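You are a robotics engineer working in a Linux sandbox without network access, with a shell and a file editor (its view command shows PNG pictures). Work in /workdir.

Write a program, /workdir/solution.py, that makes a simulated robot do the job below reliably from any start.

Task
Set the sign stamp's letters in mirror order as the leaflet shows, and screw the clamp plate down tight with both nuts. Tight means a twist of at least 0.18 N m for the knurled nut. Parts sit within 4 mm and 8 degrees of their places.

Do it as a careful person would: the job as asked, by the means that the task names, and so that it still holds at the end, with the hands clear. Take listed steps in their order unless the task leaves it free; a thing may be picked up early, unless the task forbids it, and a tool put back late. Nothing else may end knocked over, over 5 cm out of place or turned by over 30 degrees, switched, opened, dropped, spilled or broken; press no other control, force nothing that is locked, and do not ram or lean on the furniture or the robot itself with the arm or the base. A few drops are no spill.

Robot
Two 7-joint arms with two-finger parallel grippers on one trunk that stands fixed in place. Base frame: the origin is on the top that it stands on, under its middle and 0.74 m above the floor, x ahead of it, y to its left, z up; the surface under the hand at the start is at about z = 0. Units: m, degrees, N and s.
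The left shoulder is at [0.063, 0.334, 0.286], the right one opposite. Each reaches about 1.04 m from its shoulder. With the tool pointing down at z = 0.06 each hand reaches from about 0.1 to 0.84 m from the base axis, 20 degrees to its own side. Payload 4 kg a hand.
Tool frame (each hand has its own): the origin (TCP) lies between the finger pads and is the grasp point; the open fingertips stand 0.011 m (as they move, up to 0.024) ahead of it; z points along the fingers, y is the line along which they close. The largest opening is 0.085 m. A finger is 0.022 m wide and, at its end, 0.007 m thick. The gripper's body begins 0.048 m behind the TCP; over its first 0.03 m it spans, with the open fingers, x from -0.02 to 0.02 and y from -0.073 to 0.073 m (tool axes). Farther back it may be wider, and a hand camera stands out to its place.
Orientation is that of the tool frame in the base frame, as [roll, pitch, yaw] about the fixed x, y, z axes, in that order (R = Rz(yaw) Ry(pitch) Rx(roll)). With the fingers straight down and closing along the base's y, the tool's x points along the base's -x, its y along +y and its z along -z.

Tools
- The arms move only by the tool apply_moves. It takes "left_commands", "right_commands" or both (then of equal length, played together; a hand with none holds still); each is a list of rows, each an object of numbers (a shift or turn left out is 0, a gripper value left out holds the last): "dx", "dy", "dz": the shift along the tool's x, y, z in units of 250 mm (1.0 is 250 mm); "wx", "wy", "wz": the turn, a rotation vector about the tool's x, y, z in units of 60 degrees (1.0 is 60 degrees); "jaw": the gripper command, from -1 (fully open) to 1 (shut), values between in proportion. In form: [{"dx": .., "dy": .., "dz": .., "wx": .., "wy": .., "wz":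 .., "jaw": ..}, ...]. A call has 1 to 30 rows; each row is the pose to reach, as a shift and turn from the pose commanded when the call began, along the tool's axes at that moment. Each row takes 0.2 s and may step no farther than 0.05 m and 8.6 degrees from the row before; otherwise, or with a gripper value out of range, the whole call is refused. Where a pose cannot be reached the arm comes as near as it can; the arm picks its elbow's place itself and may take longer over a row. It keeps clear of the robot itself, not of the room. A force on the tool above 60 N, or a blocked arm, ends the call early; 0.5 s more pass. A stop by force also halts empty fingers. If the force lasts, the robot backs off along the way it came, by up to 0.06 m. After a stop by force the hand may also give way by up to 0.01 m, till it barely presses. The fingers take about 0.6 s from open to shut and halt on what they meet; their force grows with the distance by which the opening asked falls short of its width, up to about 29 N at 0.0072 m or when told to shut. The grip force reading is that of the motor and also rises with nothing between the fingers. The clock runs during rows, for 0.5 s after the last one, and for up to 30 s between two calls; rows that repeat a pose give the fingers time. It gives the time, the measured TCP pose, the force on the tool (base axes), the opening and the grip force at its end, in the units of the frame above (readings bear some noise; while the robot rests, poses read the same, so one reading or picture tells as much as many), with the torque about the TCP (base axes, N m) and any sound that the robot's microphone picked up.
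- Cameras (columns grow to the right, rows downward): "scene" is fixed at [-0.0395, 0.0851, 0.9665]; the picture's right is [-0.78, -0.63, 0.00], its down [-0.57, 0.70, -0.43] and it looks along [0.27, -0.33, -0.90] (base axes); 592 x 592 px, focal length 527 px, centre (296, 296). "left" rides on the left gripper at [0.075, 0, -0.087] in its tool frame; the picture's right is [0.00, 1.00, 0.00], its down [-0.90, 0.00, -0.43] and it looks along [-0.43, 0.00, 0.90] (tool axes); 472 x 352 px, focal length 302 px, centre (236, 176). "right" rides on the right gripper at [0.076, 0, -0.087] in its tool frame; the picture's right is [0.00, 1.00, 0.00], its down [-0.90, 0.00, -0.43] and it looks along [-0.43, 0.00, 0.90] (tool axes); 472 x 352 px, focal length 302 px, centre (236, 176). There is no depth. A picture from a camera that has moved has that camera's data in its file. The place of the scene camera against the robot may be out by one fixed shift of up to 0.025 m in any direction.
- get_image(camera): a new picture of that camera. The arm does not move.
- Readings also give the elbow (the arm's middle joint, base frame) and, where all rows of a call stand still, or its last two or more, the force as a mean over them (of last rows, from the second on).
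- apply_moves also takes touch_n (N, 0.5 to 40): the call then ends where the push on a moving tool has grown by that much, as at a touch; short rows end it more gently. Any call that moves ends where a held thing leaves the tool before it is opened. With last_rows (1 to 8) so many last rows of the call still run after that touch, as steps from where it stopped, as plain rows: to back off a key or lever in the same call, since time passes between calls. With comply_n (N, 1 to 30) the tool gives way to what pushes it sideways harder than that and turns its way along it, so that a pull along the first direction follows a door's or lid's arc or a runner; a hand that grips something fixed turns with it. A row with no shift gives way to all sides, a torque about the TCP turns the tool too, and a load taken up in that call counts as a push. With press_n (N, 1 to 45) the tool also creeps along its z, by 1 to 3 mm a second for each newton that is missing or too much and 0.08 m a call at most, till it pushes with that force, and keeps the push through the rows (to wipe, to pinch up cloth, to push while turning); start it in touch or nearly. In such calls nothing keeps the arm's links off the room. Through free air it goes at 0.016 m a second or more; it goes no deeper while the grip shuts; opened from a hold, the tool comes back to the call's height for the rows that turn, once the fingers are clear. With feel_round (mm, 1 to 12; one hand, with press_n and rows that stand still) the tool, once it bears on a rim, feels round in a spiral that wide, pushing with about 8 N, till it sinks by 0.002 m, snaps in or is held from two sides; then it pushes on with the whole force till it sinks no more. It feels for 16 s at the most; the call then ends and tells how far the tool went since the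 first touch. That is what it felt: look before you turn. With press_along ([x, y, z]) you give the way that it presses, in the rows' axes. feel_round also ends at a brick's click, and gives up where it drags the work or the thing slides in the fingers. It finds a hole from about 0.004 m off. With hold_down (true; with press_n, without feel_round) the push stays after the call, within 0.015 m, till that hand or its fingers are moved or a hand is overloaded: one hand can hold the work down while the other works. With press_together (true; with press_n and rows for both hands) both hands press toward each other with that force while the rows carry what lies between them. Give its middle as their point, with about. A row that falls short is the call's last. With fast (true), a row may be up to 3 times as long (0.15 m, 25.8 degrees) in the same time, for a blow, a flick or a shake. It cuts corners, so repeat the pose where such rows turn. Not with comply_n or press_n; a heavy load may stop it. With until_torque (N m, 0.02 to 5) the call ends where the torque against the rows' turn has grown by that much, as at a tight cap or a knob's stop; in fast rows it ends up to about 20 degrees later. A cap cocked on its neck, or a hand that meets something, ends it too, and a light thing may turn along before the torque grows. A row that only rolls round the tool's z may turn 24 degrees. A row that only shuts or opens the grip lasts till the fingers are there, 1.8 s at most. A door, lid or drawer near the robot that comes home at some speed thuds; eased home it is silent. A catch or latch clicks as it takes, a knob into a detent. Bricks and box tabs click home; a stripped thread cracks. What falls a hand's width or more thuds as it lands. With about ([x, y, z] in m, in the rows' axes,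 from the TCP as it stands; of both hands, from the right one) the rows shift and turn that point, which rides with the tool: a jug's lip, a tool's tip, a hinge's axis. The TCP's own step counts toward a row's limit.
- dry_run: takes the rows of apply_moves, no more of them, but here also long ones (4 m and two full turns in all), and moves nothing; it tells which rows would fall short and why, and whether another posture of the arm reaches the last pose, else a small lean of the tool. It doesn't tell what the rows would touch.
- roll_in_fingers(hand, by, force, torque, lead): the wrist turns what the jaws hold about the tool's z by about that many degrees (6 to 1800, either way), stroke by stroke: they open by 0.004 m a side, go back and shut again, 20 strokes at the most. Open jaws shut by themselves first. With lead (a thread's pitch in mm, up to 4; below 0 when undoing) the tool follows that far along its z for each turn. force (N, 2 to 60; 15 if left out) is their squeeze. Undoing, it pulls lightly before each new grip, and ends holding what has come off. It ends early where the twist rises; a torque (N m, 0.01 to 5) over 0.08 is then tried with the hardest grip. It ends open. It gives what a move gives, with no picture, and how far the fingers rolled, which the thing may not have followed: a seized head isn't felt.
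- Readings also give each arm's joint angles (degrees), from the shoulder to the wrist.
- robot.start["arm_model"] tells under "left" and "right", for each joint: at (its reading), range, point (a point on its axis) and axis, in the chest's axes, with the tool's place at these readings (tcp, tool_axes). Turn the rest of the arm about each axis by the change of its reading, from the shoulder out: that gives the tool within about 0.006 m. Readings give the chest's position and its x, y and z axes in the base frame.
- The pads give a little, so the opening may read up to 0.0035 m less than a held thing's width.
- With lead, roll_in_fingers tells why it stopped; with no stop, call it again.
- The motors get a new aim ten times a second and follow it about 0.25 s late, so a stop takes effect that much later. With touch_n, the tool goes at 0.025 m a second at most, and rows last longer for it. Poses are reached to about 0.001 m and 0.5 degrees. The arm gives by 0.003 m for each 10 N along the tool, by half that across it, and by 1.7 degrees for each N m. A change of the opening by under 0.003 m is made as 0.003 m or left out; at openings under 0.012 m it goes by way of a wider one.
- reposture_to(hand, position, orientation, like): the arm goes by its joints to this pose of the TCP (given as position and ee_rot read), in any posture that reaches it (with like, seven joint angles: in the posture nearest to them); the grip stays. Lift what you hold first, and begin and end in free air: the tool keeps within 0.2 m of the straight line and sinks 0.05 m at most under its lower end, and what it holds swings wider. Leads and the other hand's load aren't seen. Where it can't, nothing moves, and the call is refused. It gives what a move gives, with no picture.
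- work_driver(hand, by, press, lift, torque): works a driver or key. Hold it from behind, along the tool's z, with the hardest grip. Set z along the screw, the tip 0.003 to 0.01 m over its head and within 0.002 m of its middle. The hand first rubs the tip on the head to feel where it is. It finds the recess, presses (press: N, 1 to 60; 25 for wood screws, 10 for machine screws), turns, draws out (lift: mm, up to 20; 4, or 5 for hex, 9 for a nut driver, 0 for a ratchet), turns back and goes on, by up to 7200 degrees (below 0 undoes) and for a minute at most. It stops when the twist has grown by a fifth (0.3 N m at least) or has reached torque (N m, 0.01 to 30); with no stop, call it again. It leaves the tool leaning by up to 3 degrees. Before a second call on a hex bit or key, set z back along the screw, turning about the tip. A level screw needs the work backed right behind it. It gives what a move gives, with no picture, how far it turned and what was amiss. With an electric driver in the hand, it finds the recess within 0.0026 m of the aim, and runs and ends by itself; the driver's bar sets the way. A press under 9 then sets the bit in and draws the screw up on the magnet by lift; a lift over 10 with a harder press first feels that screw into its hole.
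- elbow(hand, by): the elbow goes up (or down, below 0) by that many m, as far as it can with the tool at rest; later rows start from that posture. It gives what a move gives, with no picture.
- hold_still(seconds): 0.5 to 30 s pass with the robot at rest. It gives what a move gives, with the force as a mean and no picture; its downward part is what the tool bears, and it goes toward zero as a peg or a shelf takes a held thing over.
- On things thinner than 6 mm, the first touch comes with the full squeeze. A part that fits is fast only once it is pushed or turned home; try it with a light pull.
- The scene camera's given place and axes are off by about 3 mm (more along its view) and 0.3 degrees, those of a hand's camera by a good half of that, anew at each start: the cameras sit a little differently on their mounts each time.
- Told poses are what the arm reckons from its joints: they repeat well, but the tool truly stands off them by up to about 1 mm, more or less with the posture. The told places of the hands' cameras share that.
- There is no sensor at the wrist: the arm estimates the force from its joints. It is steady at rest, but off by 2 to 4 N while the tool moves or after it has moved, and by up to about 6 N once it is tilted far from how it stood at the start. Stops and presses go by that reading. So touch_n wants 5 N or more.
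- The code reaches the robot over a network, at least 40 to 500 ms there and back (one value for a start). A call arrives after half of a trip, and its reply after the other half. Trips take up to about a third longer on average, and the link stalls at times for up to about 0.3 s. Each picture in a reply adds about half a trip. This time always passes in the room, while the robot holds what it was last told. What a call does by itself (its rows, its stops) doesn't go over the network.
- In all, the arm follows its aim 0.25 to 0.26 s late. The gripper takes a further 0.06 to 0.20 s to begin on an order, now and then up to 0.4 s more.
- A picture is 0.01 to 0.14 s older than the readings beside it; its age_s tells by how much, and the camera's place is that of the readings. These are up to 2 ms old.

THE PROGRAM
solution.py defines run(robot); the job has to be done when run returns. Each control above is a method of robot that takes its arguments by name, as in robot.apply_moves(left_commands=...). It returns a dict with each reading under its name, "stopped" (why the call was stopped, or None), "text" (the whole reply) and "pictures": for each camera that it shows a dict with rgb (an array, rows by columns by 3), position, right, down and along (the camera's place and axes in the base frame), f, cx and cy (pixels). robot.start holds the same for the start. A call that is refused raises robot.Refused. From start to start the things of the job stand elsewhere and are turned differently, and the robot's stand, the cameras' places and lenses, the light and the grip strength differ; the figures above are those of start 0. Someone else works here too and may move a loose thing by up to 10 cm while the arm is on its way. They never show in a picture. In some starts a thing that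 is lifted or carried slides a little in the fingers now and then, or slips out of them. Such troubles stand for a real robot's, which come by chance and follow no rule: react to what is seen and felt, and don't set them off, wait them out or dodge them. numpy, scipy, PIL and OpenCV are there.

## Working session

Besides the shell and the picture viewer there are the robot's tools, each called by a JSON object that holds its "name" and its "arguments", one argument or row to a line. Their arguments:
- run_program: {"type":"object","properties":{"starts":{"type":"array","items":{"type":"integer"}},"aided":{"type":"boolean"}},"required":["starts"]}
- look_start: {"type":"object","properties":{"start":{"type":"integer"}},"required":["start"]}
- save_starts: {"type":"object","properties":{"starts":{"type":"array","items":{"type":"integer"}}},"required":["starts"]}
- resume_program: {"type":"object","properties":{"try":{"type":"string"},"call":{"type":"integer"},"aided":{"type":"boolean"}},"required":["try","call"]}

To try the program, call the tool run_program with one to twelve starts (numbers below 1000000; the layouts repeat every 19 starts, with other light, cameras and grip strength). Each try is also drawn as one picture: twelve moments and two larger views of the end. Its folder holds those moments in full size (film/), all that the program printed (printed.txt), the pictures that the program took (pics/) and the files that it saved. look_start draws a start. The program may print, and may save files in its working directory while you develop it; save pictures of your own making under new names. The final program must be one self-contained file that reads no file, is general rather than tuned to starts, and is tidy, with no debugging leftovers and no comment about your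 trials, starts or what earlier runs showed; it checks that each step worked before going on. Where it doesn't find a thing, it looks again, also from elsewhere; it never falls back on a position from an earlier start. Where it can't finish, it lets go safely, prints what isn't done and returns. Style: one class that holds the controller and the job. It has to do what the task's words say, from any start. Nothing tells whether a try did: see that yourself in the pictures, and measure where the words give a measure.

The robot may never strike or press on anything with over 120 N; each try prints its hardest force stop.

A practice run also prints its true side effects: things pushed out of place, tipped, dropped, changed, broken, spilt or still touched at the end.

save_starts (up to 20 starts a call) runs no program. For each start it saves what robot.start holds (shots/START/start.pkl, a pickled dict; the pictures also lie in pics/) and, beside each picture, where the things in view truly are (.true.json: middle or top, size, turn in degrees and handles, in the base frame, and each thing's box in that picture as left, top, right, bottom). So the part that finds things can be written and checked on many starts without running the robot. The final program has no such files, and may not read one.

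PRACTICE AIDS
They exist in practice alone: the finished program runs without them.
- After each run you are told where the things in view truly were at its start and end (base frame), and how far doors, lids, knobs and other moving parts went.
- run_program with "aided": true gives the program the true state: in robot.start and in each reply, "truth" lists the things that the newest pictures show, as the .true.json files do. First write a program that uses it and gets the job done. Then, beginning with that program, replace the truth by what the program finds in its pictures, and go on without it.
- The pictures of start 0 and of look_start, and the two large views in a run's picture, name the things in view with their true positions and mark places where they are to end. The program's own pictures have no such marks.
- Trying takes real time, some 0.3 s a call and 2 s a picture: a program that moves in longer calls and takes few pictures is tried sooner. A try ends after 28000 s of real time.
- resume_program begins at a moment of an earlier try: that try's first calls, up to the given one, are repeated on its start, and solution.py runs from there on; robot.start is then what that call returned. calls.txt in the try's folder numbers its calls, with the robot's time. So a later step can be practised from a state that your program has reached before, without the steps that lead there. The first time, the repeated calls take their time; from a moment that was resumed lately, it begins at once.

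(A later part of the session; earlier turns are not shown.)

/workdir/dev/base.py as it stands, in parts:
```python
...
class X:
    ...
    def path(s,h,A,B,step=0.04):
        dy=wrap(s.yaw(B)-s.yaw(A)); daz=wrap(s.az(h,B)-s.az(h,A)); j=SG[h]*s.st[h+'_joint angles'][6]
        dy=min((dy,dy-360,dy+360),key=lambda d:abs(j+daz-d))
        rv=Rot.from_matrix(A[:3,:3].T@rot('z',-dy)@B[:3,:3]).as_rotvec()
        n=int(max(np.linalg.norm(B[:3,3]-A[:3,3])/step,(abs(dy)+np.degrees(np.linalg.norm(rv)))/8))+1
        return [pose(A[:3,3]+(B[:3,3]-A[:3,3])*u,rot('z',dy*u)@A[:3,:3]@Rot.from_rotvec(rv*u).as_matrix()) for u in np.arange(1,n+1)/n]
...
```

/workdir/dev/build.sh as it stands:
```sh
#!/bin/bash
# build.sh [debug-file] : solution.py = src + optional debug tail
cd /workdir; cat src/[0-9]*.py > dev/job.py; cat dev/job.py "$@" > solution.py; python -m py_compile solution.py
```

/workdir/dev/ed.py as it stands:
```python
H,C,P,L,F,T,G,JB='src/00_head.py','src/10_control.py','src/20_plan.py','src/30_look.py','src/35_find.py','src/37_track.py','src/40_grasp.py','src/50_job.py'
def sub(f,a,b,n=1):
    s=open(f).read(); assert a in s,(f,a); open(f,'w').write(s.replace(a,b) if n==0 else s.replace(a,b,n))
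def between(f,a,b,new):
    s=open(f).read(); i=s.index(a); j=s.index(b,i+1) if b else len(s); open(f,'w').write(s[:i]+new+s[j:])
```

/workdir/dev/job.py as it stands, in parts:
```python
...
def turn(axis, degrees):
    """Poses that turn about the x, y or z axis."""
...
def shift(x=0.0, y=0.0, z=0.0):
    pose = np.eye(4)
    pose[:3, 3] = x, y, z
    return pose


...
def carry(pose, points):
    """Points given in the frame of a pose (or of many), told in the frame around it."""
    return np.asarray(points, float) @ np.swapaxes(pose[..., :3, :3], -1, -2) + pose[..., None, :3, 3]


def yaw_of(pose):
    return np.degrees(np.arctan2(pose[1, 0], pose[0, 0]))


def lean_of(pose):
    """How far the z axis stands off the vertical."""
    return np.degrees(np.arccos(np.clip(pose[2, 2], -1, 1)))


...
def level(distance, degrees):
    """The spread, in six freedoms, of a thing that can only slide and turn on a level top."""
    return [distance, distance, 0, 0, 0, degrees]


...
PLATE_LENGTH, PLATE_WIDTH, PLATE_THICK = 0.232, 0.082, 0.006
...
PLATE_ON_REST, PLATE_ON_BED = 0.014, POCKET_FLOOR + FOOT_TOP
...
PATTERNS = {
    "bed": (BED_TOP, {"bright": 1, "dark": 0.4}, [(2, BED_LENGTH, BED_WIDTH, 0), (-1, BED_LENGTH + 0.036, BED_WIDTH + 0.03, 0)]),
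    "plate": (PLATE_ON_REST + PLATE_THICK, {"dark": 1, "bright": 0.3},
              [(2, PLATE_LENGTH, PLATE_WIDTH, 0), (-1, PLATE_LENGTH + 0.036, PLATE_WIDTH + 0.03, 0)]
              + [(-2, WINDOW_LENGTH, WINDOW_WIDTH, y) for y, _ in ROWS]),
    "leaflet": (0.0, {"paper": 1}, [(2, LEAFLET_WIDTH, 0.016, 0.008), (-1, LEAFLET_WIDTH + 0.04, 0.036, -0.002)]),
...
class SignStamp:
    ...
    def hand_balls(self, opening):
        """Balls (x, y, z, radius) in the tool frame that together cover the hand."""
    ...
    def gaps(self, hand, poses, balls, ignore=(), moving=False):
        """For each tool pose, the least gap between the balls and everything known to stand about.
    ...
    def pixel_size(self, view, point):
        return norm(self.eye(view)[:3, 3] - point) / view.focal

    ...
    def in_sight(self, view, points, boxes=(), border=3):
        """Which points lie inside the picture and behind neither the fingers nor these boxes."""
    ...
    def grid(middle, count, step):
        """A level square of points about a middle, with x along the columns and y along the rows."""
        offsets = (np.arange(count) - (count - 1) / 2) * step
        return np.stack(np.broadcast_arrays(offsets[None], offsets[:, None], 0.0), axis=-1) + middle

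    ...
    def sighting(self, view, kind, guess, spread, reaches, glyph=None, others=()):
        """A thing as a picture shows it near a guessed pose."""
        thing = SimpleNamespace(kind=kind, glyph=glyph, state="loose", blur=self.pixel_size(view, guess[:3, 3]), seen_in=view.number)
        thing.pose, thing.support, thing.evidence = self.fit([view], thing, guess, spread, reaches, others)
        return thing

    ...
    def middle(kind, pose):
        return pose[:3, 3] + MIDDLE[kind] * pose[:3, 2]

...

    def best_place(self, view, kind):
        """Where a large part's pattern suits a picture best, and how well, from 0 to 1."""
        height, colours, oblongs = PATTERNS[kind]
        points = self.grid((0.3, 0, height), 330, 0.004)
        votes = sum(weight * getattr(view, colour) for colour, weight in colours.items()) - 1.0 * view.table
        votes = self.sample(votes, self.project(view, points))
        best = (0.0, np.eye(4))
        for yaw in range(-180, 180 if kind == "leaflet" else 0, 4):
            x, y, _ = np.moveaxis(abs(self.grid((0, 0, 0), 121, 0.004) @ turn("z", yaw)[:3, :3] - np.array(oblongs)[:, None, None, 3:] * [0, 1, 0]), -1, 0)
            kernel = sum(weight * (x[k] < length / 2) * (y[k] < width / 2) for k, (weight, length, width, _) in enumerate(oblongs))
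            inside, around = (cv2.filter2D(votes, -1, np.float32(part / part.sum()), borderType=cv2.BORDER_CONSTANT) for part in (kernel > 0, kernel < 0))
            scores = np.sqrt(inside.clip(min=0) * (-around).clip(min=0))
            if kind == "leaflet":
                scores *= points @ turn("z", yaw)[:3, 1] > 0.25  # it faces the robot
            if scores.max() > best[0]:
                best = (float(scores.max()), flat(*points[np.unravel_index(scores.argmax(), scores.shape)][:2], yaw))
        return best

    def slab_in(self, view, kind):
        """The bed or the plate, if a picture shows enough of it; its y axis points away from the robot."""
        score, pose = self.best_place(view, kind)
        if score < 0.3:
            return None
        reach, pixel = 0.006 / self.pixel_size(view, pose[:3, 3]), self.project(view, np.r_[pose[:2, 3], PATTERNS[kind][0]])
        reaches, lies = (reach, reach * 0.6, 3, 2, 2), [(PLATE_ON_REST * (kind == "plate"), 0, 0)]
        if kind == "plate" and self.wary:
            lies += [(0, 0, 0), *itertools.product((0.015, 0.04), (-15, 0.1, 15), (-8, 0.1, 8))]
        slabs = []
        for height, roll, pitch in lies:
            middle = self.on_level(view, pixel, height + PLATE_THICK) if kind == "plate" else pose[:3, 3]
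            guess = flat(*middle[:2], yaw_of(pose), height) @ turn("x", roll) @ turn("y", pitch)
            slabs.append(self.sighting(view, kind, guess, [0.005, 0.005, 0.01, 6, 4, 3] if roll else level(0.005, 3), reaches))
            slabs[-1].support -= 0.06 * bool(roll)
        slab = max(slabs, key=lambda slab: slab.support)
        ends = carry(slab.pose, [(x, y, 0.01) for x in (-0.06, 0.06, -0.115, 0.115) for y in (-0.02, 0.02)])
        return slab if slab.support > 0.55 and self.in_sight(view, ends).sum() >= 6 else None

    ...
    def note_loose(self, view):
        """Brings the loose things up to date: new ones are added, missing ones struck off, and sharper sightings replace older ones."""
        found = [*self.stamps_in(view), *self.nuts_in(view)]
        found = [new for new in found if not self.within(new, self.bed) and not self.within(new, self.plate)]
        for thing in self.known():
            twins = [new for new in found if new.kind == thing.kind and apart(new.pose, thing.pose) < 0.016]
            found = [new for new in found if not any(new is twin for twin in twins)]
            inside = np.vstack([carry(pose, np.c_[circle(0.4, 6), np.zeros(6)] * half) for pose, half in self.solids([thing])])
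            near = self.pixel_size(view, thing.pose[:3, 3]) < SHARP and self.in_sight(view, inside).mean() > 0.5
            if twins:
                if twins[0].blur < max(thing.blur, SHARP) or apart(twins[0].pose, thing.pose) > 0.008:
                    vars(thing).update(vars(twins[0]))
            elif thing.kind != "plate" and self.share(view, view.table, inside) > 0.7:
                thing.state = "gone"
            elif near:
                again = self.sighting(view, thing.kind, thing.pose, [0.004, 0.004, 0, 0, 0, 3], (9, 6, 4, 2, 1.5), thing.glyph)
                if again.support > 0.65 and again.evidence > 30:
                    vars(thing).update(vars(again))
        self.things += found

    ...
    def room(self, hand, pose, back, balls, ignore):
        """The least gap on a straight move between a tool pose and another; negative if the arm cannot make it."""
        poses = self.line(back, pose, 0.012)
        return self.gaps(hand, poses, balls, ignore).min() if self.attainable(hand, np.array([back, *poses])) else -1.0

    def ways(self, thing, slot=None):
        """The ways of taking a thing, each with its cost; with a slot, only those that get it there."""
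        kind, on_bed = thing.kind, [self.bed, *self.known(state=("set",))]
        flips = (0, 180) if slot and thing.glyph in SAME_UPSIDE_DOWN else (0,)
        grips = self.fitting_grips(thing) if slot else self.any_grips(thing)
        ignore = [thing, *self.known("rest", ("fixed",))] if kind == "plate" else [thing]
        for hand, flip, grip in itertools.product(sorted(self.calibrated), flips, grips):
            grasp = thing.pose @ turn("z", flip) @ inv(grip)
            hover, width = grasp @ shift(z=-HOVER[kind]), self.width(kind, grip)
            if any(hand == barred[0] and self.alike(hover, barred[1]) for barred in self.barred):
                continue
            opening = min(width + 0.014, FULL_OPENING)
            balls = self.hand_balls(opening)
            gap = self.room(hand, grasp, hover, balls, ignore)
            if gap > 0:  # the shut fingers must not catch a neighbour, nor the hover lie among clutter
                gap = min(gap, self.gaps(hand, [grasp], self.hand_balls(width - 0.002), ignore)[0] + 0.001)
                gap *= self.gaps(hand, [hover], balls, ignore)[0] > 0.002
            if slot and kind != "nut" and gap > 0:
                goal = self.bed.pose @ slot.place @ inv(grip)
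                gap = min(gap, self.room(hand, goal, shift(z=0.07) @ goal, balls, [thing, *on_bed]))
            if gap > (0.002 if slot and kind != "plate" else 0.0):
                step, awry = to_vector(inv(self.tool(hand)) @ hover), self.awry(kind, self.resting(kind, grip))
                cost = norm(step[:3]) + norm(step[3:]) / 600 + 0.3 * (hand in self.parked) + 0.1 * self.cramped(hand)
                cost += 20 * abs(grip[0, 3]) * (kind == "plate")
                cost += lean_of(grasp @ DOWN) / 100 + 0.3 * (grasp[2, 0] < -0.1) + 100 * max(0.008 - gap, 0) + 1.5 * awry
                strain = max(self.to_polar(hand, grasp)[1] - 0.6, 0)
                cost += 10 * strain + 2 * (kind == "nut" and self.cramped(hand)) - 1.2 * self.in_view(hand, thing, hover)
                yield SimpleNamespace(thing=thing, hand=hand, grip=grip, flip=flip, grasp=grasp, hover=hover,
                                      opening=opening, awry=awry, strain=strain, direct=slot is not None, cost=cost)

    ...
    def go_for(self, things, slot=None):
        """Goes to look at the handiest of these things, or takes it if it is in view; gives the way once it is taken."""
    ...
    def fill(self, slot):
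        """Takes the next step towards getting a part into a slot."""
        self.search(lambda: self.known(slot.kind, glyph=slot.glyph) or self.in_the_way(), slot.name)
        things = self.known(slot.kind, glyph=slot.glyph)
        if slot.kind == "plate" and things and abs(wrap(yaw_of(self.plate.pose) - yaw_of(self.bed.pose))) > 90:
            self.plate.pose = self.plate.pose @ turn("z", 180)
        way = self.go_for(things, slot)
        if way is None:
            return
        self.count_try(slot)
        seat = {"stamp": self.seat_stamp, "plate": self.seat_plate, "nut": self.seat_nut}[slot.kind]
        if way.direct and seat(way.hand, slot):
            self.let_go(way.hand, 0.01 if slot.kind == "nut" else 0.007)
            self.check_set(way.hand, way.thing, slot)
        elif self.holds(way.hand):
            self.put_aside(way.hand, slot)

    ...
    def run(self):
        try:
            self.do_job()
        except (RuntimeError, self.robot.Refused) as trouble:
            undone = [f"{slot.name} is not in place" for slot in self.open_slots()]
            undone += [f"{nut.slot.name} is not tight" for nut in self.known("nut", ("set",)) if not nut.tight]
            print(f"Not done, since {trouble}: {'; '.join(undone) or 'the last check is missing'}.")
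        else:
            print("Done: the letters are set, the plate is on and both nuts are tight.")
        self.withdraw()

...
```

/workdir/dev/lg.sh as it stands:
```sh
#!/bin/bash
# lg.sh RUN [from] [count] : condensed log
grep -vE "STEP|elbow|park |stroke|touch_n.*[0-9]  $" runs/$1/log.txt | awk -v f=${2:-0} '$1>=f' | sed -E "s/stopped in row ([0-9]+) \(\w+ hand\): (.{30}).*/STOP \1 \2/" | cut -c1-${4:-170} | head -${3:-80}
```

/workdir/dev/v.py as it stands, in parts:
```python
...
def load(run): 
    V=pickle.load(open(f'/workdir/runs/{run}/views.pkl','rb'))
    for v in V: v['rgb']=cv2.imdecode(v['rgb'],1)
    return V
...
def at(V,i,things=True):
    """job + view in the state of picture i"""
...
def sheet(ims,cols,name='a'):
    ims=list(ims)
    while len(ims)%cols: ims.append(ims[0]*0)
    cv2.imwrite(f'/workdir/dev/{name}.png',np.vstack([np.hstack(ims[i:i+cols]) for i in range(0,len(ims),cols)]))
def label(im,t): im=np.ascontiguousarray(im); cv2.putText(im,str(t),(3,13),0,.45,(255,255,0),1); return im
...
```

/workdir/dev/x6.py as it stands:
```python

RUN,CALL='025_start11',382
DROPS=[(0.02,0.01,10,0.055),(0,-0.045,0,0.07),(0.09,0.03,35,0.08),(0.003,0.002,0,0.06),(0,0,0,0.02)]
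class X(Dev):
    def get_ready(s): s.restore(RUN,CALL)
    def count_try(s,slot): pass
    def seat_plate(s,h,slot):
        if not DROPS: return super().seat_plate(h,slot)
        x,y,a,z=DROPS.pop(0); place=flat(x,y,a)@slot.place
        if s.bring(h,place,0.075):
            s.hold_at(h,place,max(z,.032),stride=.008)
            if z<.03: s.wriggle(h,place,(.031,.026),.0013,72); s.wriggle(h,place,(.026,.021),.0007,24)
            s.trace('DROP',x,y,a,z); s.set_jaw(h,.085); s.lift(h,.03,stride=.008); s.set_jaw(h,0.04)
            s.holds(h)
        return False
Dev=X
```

```bash
cd /workdir && ls runs | tail -3 && bash dev/lg.sh 026_start11 382 90 170 | grep -v sits
```

```text
025_start9
026_start11
tmp
383  585.9 look_round
387  590.1  observe left view1001 nnp
387  590.1 inspect
391  593.2  bed view1002 True [-0.3, 0.6, 0.0] sup [0.7989 142]
394  597.9  bed view1003 True [-0.1, -0.2, -0.0] sup [0.7287 183]
397  601.6 observe left view1004 nnp
397  601.6 take way(left plate:None:loose P(0.4102 0.0685 0.0290 y-91.8 l4.0))
402  610.2  play left 6 {} err [0.1, 0.3, -1.0, 0.1, 0.2, -0.2] F [0.1, -0.1, 2.9] w 0.02 STOP 6 the held thing left the tool; 
402  610.2  forget plate:None:held
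402  610.2 FAILED take
402  610.2 look_round
406  613.7  observe left view1005 nnp
406  613.7 inspect
409  616.2  bed view1006 True [0.3, -0.1, 0.0] sup [0.8485 188]
412  620.9  bed view1007 True [-0.2, 0.1, -0.1] sup [0.7217 183]
415  624.7 observe left view1008 nnp
415  624.7 take way(left plate:None:loose P(0.4185 0.0727 0.0262 y-93.2 l11.9))
420  633.0 put_aside left the clamp plate
423  636.3  observe left view1009 nn
423  636.3  grip view1009 True [0.2, 0.0, -1.0, 0.2, 0.3, 0.6] sup [0.9439 168]
425  640.4  play left 10 {'touch_n': 6.0} err [0.3, -0.3, -1.0, -0.2, -0.0, -0.1] F [-1.1, 1.0, 4.3] w 0.05 STOP 10 the force on the tool changed 
429  644.0  observe left view1010 nnp
429  644.0  forget plate:None:loose
429  644.0 look_round
433  647.8  observe left view1011 nnp
433  647.8 inspect
437  651.3  bed view1012 True [0.2, 0.1, -0.1] sup [0.8171 228]
440  656.0  bed view1013 True [-0.3, -0.3, 0.0] sup [0.714 183]
443  659.6 observe left view1014 nnp
443  659.6 take way(left plate:None:loose P(0.2864 -0.0675 0.0121 y-2.9 l1.4))
451  670.7 grip view1015 True [-1.5, 0.4, 0.5, -0.0, -1.4, 0.1] sup [0.8762 271]
451  670.7 bed view1015 True [-0.3, -0.4, -0.0] sup [0.7505 163]
452  673.0 DROP 0.02 0.01 10 0.055
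455  676.5 forget plate:None:held
455  676.5 look_round
459  680.0  observe left view1016 nn
462  684.4  observe left view1017 nn
466  689.6  observe left view1018 nn
466  689.6 inspect
470  692.0  bed view1019 False [0.0, 0.0, -0.0] sup [0.4811 228]
473  696.7  bed view1020 False [0.0, 0.0, -0.0] sup [0.4247 183]
476  701.3  bed view1021 False [0.0, 0.0, -0.0] sup [0.5317 155]
482  711.9  bed view1022 True [2.4, -0.2, -0.3] sup [0.6161 281]
482  711.9 survey  0
485  716.4  observe right view1023 nn
488  719.1  observe right view1024 nn
491  721.7  observe right view1025 nn
496  728.3  observe left view1026 nnp
499  731.2 observe left view1027 nnp
502  732.5 observe left view1028 nnp
502  732.5 nudge plate:None:loose
506  737.7  observe left view1029 nnp
506  737.7  forget plate:None:loose
506  737.7 look_round
```

```bash
cd /workdir && bash dev/lg.sh 026_start11 506 200 150 | grep -v sits | awk 'NR<45 || NR>100' | head -70; cat > dev/t25.py <<'E'
from v import *
V=load(sys.argv[1]); N={v['number']:i for i,v in enumerate(V)}; ims=[]
for n in eval(sys.argv[2]):
    i=N[n]; J,w=at(V,i); J.wary=True; T=[t for t in V[i]['truth'] if 'plate' in t['name']]
    sc,_=J.best_place(w,'plate'); s=J.slab_in(w,'plate')
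    print(n,'score %.2f'%sc,s and (J.middle('plate',s.pose).round(3),round(yaw_of(s.pose)),round(lean_of(s.pose)),round(s.support,2)),T and (T[0]['centre'],T[0]['yaw']))
    ims.append(label(V[i]['rgb'][...,::-1],n))
sheet(ims,3)
E
python dev/t25.py 026_start11 "[1016,1017,1018,1026,1027,1029]"
```

```text
506  737.7  observe left view1029 nnp
506  737.7  forget plate:None:loose
506  737.7 look_round
509  738.9  observe left view1030 nn
512  743.3  observe left view1031 nn
516  748.9  observe left view1032 nn
516  748.9 inspect
520  751.3  bed view1033 False [0.0, 0.0, 0.0] sup [0.4803 226]
523  755.9  bed view1034 False [0.0, 0.0, 0.0] sup [0.4175 184]
526  760.5  bed view1035 False [0.0, 0.0, 0.0] sup [0.528 156]
532  771.4  bed view1036 True [-0.2, -0.2, -0.0] sup [0.6556 281]
532  771.4 survey  0
535  775.8  observe right view1037 nn
538  778.3  observe right view1038 nn
541  781.0  observe right view1039 nn
546  787.6  observe left view1040 nnp
549  790.5 observe left view1041 nnp
549  790.5 nudge plate:None:loose
553  794.6  observe left view1042 nnp
553  794.6  forget plate:None:loose
553  794.6 look_round
557  797.2  observe left view1043 nn
560  801.6  observe left view1044 nn
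564  806.8  observe left view1045 nn
564  806.8 inspect
568  809.2  bed view1046 False [0.0, 0.0, -0.0] sup [0.4739 226]
571  813.8  bed view1047 False [0.0, 0.0, -0.0] sup [0.4279 183]
574  818.3  bed view1048 False [0.0, 0.0, -0.0] sup [0.5038 155]
580  829.0  bed view1049 True [0.1, -0.0, 0.0] sup [0.6272 281]
580  829.0 survey  0
583  833.4  observe right view1050 nn
586  835.9  observe right view1051 nn
589  838.5  observe right view1052 nn
594  844.9  observe left view1053 nnp
597  847.7 observe left view1054 nnp
600  849.0 observe left view1055 nnp
600  849.0 nudge plate:None:loose
604  853.1  observe left view1056 nnp
604  853.1  forget plate:None:loose
604  853.1 look_round
608  855.7  observe left view1057 nn
611  860.1  observe left view1058 nn
615  865.2  observe left view1059 nn
615  865.2 inspect
746 1034.0  observe right view1095 nn
751 1040.4  observe left view1096 nnp
754 1043.4 observe left view1097 nnp
754 1043.4 nudge plate:None:loose
758 1048.0  observe left view1098 nnp
758 1048.0  forget plate:None:loose
758 1048.0 look_round
762 1050.0  observe left view1099 nn
765 1054.4  observe left view1100 nn
768 1058.8  observe left view1101 nn
768 1058.8 inspect
771 1060.4  bed view1102 False [0.0, 0.0, 0.0] sup [0.457 227]
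774 1065.1  bed view1103 False [0.0, 0.0, 0.0] sup [0.4181 183]
778 1070.7  bed view1104 False [0.0, 0.0, 0.0] sup [0.5173 156]
784 1081.5  bed view1105 True [-0.1, 0.3, 0.0] sup [0.6356 281]
784 1081.5 survey  0
787 1086.0  observe right view1106 nn
790 1088.7  observe right view1107 nn
793 1091.3  observe right view1108 nn
798 1097.9  observe left view1109 nnp
801 1100.9 observe left view1110 nnp
804 1102.3 observe left view1111 nnp
804 1102.3 nudge plate:None:loose
808 1107.0  observe left view1112 nnp
808 1107.0  forget plate:None:loose
808 1107.0 look_round
1016 score 0.38 None ([0.324, 0.109, 0.051], -79.0)
1017 score 0.33 None ([0.324, 0.109, 0.051], -79.0)
1018 score 0.23 None ([0.324, 0.109, 0.051], -79.0)
1026 score 0.32 (array([0.326, 0.11 , 0.049]), -79, 1, 0.9) ([0.324, 0.109, 0.051], -79.0)
1027 score 0.31 None ([0.324, 0.109, 0.051], -79.0)
1029 score 0.37 None ([0.324, 0.109, 0.051], -79.0)
```

View /workdir/dev/a.png

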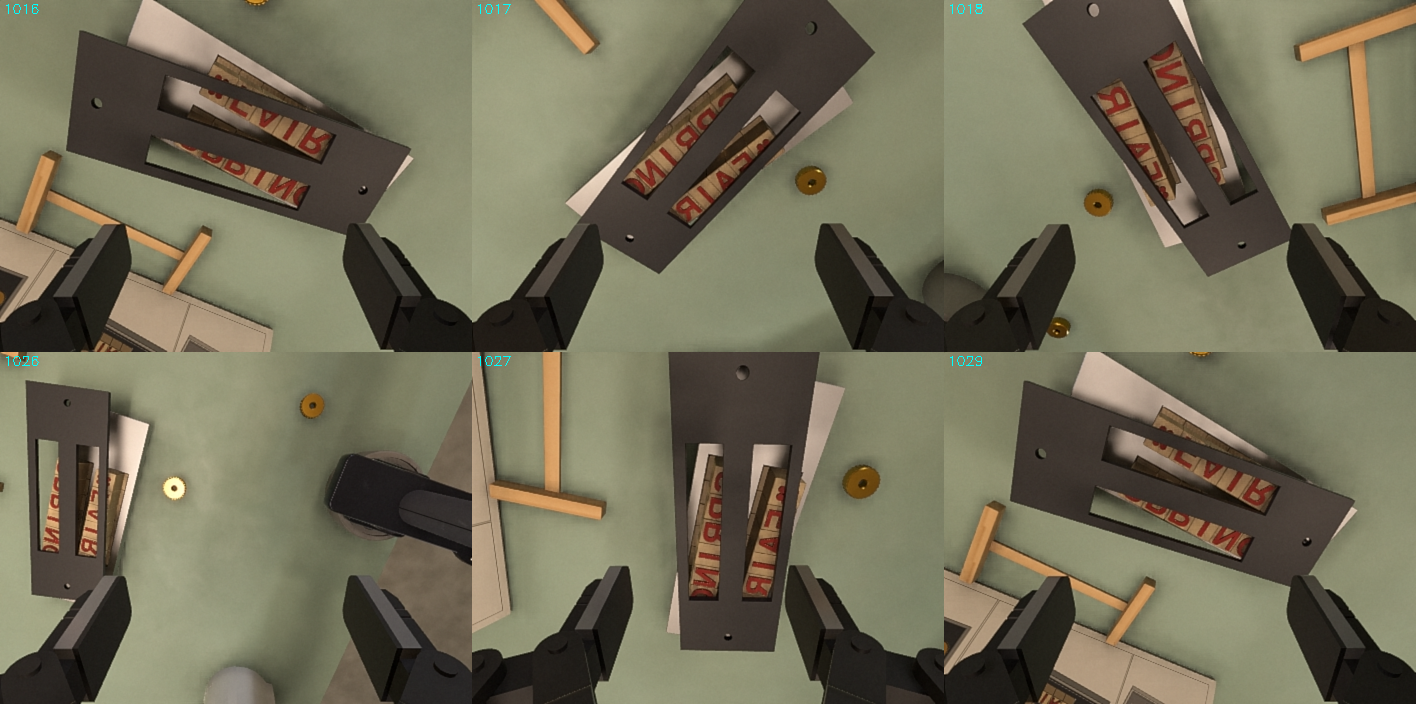

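```bash
cd /workdir && grep -B6 Traceback runs/026_start11/log.txt | cut -c1-200 | head -8; python - <<'E'
import sys; sys.path.insert(0,'dev')
from ed import *
sub(JB,'''        way = self.go_for(things, slot)
        if way is None:''','''        way = self.go_for(things, slot) if things else None
        if way is None:''')
sub(JB,'''        except (RuntimeError, self.robot.Refused) as trouble:
            undone''','''        except Exception as trouble:
            undone''')
sub(F,'''    def best_place(self, view, kind):
        """Where a large part's pattern suits a picture best, and how well, from 0 to 1."""
        height, colours, oblongs = PATTERNS[kind]
        points = self.grid((0.3, 0, height), 330, 0.004)
''','''    def best_place(self, view, kind, rise=0.0):
        """Where a large part's pattern suits a picture best, and how well, from 0 to 1; rise is the height of its underside."""
        height, colours, oblongs = PATTERNS[kind]
        points = self.grid((0.3, 0, height + rise), 330, 0.004)
''')
sub(F,"scores.shape)][:2], yaw))","scores.shape)][:2], yaw, rise))")
sub(H,'''"plate": (PLATE_ON_REST + PLATE_THICK, {"dark": 1, "bright": 0.3},''','''"plate": (PLATE_THICK, {"dark": 1, "bright": 0.3, "wood": -0.7},''')
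between(F,'''    def slab_in''',None,'''    def slab_in(self, view, kind):
        """The bed or the plate, if a picture shows enough of it. A plate that may have fallen is sought at any height and lean."""
        usual, fallen, slabs = PLATE_ON_REST * (kind == "plate"), kind == "plate" and self.wary, []
        for rise in (usual, 0, 0.03, 0.049) if fallen else (usual,):
            score, pose = self.best_place(view, kind, rise)
            reach = 0.006 / self.pixel_size(view, pose[:3, 3])
            reaches = (reach, reach * 0.6, 3, 2, 2)
            if score > 0.3 and rise <= usual:
                slabs.append(self.sighting(view, kind, pose, level(0.005, 3), reaches))
            for roll, pitch in itertools.product((0, -14, 14, -28, 28), (0, -8, 8)) if score > 0.25 and fallen and rise else ():
                slabs.append(self.sighting(view, kind, pose @ turn("x", roll) @ turn("y", pitch), [0.005, 0.005, 0.01, 6, 4, 3], reaches))
                slabs[-1].support -= 0.06
        ends = [(x, y, 0.01) for x in (-0.06, 0.06, -0.115, 0.115) for y in (-0.02, 0.02)]
        slabs = [slab for slab in slabs if slab.support > 0.55 and self.in_sight(view, carry(slab.pose, ends)).sum() >= 6]
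        return max(slabs, key=lambda slab: slab.support, default=None)
''')
sub(T,'''                again = self.sighting(view, thing.kind, thing.pose, [0.004, 0.004, 0, 0, 0, 3], (9, 6, 4, 2, 1.5), thing.glyph)
''','''                fallen = thing.kind == "plate" and lean_of(thing.pose) > 0
                spread = [0.004, 0.004, 0.003 * fallen, 4 * fallen, 2 * fallen, 3]
                again = self.sighting(view, thing.kind, thing.pose, spread, (9, 6, 4, 2, 1.5), thing.glyph)
''')
sub(G,'''            gap = self.room(hand, grasp, hover, balls, ignore)
            if gap > 0:  # the shut fingers must not catch a neighbour, nor the hover lie among clutter
                gap = min(gap, self.gaps(hand, [grasp], self.hand_balls(width - 0.002), ignore)[0] + 0.001)
''','''            deepest = shift(z=0.003 * (kind == "plate")) @ grasp  # the fingertips may touch what the plate lies on
            gap = self.room(hand, deepest, hover, balls, ignore)
            if gap > 0:  # the shut fingers must not catch a neighbour, nor the hover lie among clutter
                gap = min(gap, self.gaps(hand, [deepest], self.hand_balls(width - 0.002), ignore)[0] + 0.001)
''')
E
bash dev/build.sh dev/dbg.py; sed -i "s/sc,_=J.best_place(w,'plate')/sc,_=J.best_place(w,'plate',0.049)/" dev/t25.py; time python dev/t25.py 026_start11 "[1001,1002,1003,1004,1005,1006,1007,1008,1010,1011,1014,1016,1017,1018,1026,1027,1029]"
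```

```text
1143 1593.6  elbow right dt 1.7 46 -> 19 moved 0.000755 
1144 1593.6  observe right view1203 nn
1144 1593.6 STEP
1144 1593.6 survey  0
1147 1598.9  observe right view1204 nn
1150 1601.5  observe right view1205 nn STRAY stamp [0.336, 0.142, 0.035, 5.0] n1 s0.72 f0.50 STRAY stamp [0.291, 0.135, 0.029, 98.0] n1 s0.72 f0.43
1150 1601.5 Traceback (most recent call last):
1001 score 0.35 (array([0.394, 0.068, 0.02 ]), -92, 4, 0.88) ([0.393, 0.067, 0.02], -92.0)
1002 score 0.37 (array([0.395, 0.069, 0.018]), -92, 3, 0.76) ([0.393, 0.067, 0.02], -92.0)
1003 score 0.25 None ([0.393, 0.067, 0.02], -92.0)
1004 score 0.30 (array([0.393, 0.069, 0.02 ]), -92, 3, 0.8) ([0.393, 0.067, 0.02], -92.0)
1005 score 0.35 (array([0.405, 0.073, 0.013]), -93, 12, 0.86) ([0.405, 0.071, 0.012], -93.0)
1006 score 0.45 (array([0.406, 0.072, 0.013]), -93, 12, 0.9) ([0.405, 0.071, 0.012], -93.0)
1007 score 0.21 None ([0.405, 0.071, 0.012], -93.0)
1008 score 0.28 (array([0.405, 0.069, 0.013]), -93, 13, 0.85) ([0.405, 0.071, 0.012], -93.0)
1010 score 0.18 (array([ 0.286, -0.068,  0.004]), -3, 1, 0.85) ([0.283, -0.068, 0.003], -3.0)
1011 score 0.22 (array([ 0.286, -0.068,  0.002]), -4, 2, 0.94) ([0.283, -0.068, 0.003], -3.0)
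1014 score 0.16 (array([ 0.287, -0.068,  0.004]), -3, 1, 0.88) ([0.283, -0.068, 0.003], -3.0)
1016 score 0.69 (array([0.325, 0.109, 0.05 ]), -79, 1, 0.9) ([0.324, 0.109, 0.051], -79.0)
1017 score 0.62 (array([0.324, 0.108, 0.049]), -80, 2, 0.87) ([0.324, 0.109, 0.051], -79.0)
1018 score 0.61 (array([0.324, 0.112, 0.051]), -79, 1, 0.88) ([0.324, 0.109, 0.051], -79.0)
1026 score 0.63 (array([0.326, 0.11 , 0.049]), -79, 1, 0.9) ([0.324, 0.109, 0.051], -79.0)
1027 score 0.59 (array([0.325, 0.107, 0.052]), -79, 1, 0.84) ([0.324, 0.109, 0.051], -79.0)
1029 score 0.68 (array([0.325, 0.109, 0.05 ]), -79, 1, 0.9) ([0.324, 0.109, 0.051], -79.0)
real	0m45.024s
user	0m44.898s
sys	0m0.107s
```

```bash
cd /workdir && cat dev/dbg.py dev/x6.py > /tmp/tail.py && bash dev/build.sh /tmp/tail.py
```

```text
(no output)
```

{"name": "resume_program", "arguments": {
  "try": "025_start11",
  "call": 382,
  "aided": true
}}

```text
start 11: the program ran to its end; ended at 1262 s after 453 calls; force stops 0; side effects: none; picture: runs/027_start11/film.png
truly, at the start (base frame, m): type bed middle [0.314, 0.126, 0.018], turned 90.0 degrees; letter s stamp middle [0.157, -0.146, 0.019], turned 131.0 degrees; letter p stamp middle [0.381, 0.374, 0.019], turned 54.0 degrees; letter r stamp middle [0.416, -0.332, 0.019], turned -97.0 degrees; letter i stamp middle [0.425, 0.217, 0.019], turned -68.0 degrees; letter n stamp middle [0.403, -0.194, 0.019], turned -101.0 degrees; letter g stamp middle [0.274, -0.067, 0.019], turned 153.0 degrees; daisy stamp middle [0.339, 0.304, 0.019], turned 115.0 degrees; letter f stamp middle [0.504, 0.325, 0.019], turned -25.0 degrees; letter a stamp middle [0.401, 0.306, 0.019], turned 52.0 degrees; letter i stamp middle [0.235, 0.425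, 0.019], turned 97.0 degrees; letter r stamp middle [0.156, -0.256, 0.019], turned 174.0 degrees; daisy stamp middle [0.362, -0.12, 0.019], turned 154.0 degrees; clamp plate middle [0.435, 0.063, 0.017], turned -87.0 degrees; knurled nut middle [0.225, 0.067, 0.005], turned 178.0 degrees; knurled nut middle [0.1, -0.072, 0.005], turned -79.0 degrees
truly, at the end (base frame, m): type bed middle [0.314, 0.123, 0.018], turned 90.0 degrees; letter s stamp middle [0.336, 0.073, 0.029], turned -90.0 degrees; letter p stamp middle [0.335, 0.093, 0.029], turned -90.0 degrees; letter r stamp middle [0.335, 0.112, 0.029], turned -90.0 degrees; letter i stamp middle [0.335, 0.132, 0.029], turned -90.0 degrees; letter n stamp middle [0.335, 0.152, 0.029], turned -90.0 degrees; letter g stamp middle [0.335, 0.171, 0.029], turned -90.0 degrees; daisy stamp middle [0.293, 0.172, 0.029], turned 90.0 degrees; letter f stamp middle [0.293, 0.093, 0.029], turned -90.0 degrees; letter a stamp middle [0.293, 0.113, 0.029], turned -90.0 degrees; letter i stamp middle [0.293, 0.132, 0.029], turned 90.0 degrees; letter r stamp middle [0.293, 0.152, 0.029], turned -90.0 degrees; daisy stamp middle [0.294, 0.073, 0.029], turned -90.0 degrees; clamp plate middle [0.315, 0.123, 0.022], turned -90.0 degrees; knurled nut middle [0.314, 0.223, 0.03], turned -158.0 degrees; knurled nut middle [0.315, 0.023, 0.03], turned -81.0 degrees
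Done: the letters are set, the plate is on and both nuts are tight.
end t 1262.1 cpu 55
```

```bash
cd /workdir; bash dev/lg.sh 027_start11 382 300 130 | grep -vE "sits stamp|observe|look_round|bed view.*True|play left [0-9]+ .'touch_n': 9.0. err .*0\.08[0-9]*  $" | head -80
```

```text
387  590.1 inspect
397  602.4 take way(left plate:None:loose P(0.4096 0.0689 0.0289 y-91.7 l3.5))
402  610.9  play left 6 {} err [0.0, 0.2, -0.9, 0.2, 0.0, -0.1] F [-0.4, 1.2, 2.0] w 0.0105 STOP 6 the held thing left the tool; 
402  610.9  forget plate:None:held
402  610.9 FAILED take
406  614.3 inspect
416  626.6 take way(left plate:None:loose P(0.4337 0.0666 0.0262 y-90.4 l0.7))
424  636.4 grip view1009 True [-0.6, 0.1, -0.1, -0.1, 0.8, -0.1] sup [0.9037 259]
425  638.5 DROP 0.02 0.01 10 0.055
428  642.0 forget plate:None:held
432  645.4 inspect
445  660.6 take way(left plate:None:loose P(0.3263 0.1050 0.0600 y100.7 l0.6))
453  669.9 grip view1015 True [0.2, 1.3, 0.2, 0.1, -0.5, 0.3] sup [0.9044 265]
454  671.6 DROP 0 -0.045 0 0.07
457  675.1 forget plate:None:held
460  676.9 inspect
470  690.4 nudge plate:None:loose
474  693.5  forget plate:None:loose
478  695.5 inspect
493  717.9 take way(right plate:None:loose P(0.2654 0.1258 0.0420 y87.4 l32.1))
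501  728.9 grip view1026 True [-0.6, 1.3, -0.6, 0.5, -0.7, -0.4] sup [0.8121 274]
502  729.8 DROP 0.09 0.03 35 0.08
505  733.4 forget plate:None:held
509  738.1 inspect
523  760.1 take way(right plate:None:loose P(0.3418 0.0260 0.0446 y127.1 l16.1))
531  770.4 grip view1032 True [0.3, 1.0, 0.6, 0.1, -0.5, -0.0] sup [0.8677 270]
532  771.5 DROP 0.003 0.002 0 0.06
535  774.9 forget plate:None:held
539  779.4 inspect
550  791.9 take way(right plate:None:loose P(0.3162 0.1222 0.0575 y89.7 l0.8))
558  801.6 grip view1037 True [-0.1, 0.8, 0.1, 0.1, -0.6, 0.3] sup [0.8964 271]
563  825.0 DROP 0 0 0 0.02
566  828.5 forget plate:None:held
570  832.3 inspect
578  841.4  sits plate None 2 0 0.835 338 1 [0.1, 0.3, -0.4, 0.6, -0.1, 0.1]
581  844.9 take way(right nut:None:loose P(0.2252 0.0668 0.0265 y60.0 l0.0))
586  852.4 seat_nut right the left nut
589  855.0  grip view1042 True [0.2, -0.9, 0.8, 0.1, -0.0, 0.0] sup [0.8091 64]
591  859.1  nut at [0.0004, 0.0, 0.0061]
592  862.9  play right 16 {'press_n': 5.0} err [-0.5, 1.1, -1.8, -0.2, 0.1, 0.1] F [-1.2, -3.9, 5.4] w 0.024  
596  866.6 sits nut None 1 1 0.5578 63 1 [-0.4, -0.2, 5.1, 0.2, -0.1, 0.0]
596  866.6 turn_down nut:None:set
693 1022.0 take way(right nut:None:loose P(0.1002 -0.0724 0.0265 y60.0 l0.0))
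698 1029.6 seat_nut right the right nut
701 1031.8  grip view1046 True [0.4, -0.3, -0.7, 2.6, -0.1, -0.0] sup [0.3708 72]
703 1036.9  nut at [-0.0001, 0.0003, 0.0053]
704 1040.7  play right 16 {'press_n': 5.0} err [0.4, 1.2, -0.9, 0.0, 0.0, 0.1] F [0.9, -2.7, 6.5] w 0.024  
708 1044.4 sits nut None 1 1 0.6364 66 1 [-0.1, -1.6, 0.2, 0.4, -0.1, 0.0]
708 1044.4 turn_down nut:None:set
798 1199.5 turn_down nut:None:set
824 1243.8 inspect
831 1254.4  sits nut None 2 2 0.9208 101 1 [-0.2, -0.2, -0.2, -0.0, -0.3, 0.0]
831 1254.4  sits nut None 2 1 0.8256 86 1 [-0.4, -0.1, -0.2, 0.0, -0.1, 0.0]
831 1254.4  sits plate None 2 0 0.8164 299 1 [0.9, 0.1, -1.0, 1.0, 0.6, -0.1]
831 1254.4 withdraw
```

```bash
cd /workdir && bash dev/build.sh dev/dbg.py && cp -r src src_ctx7a
```

```text
(no output)
```

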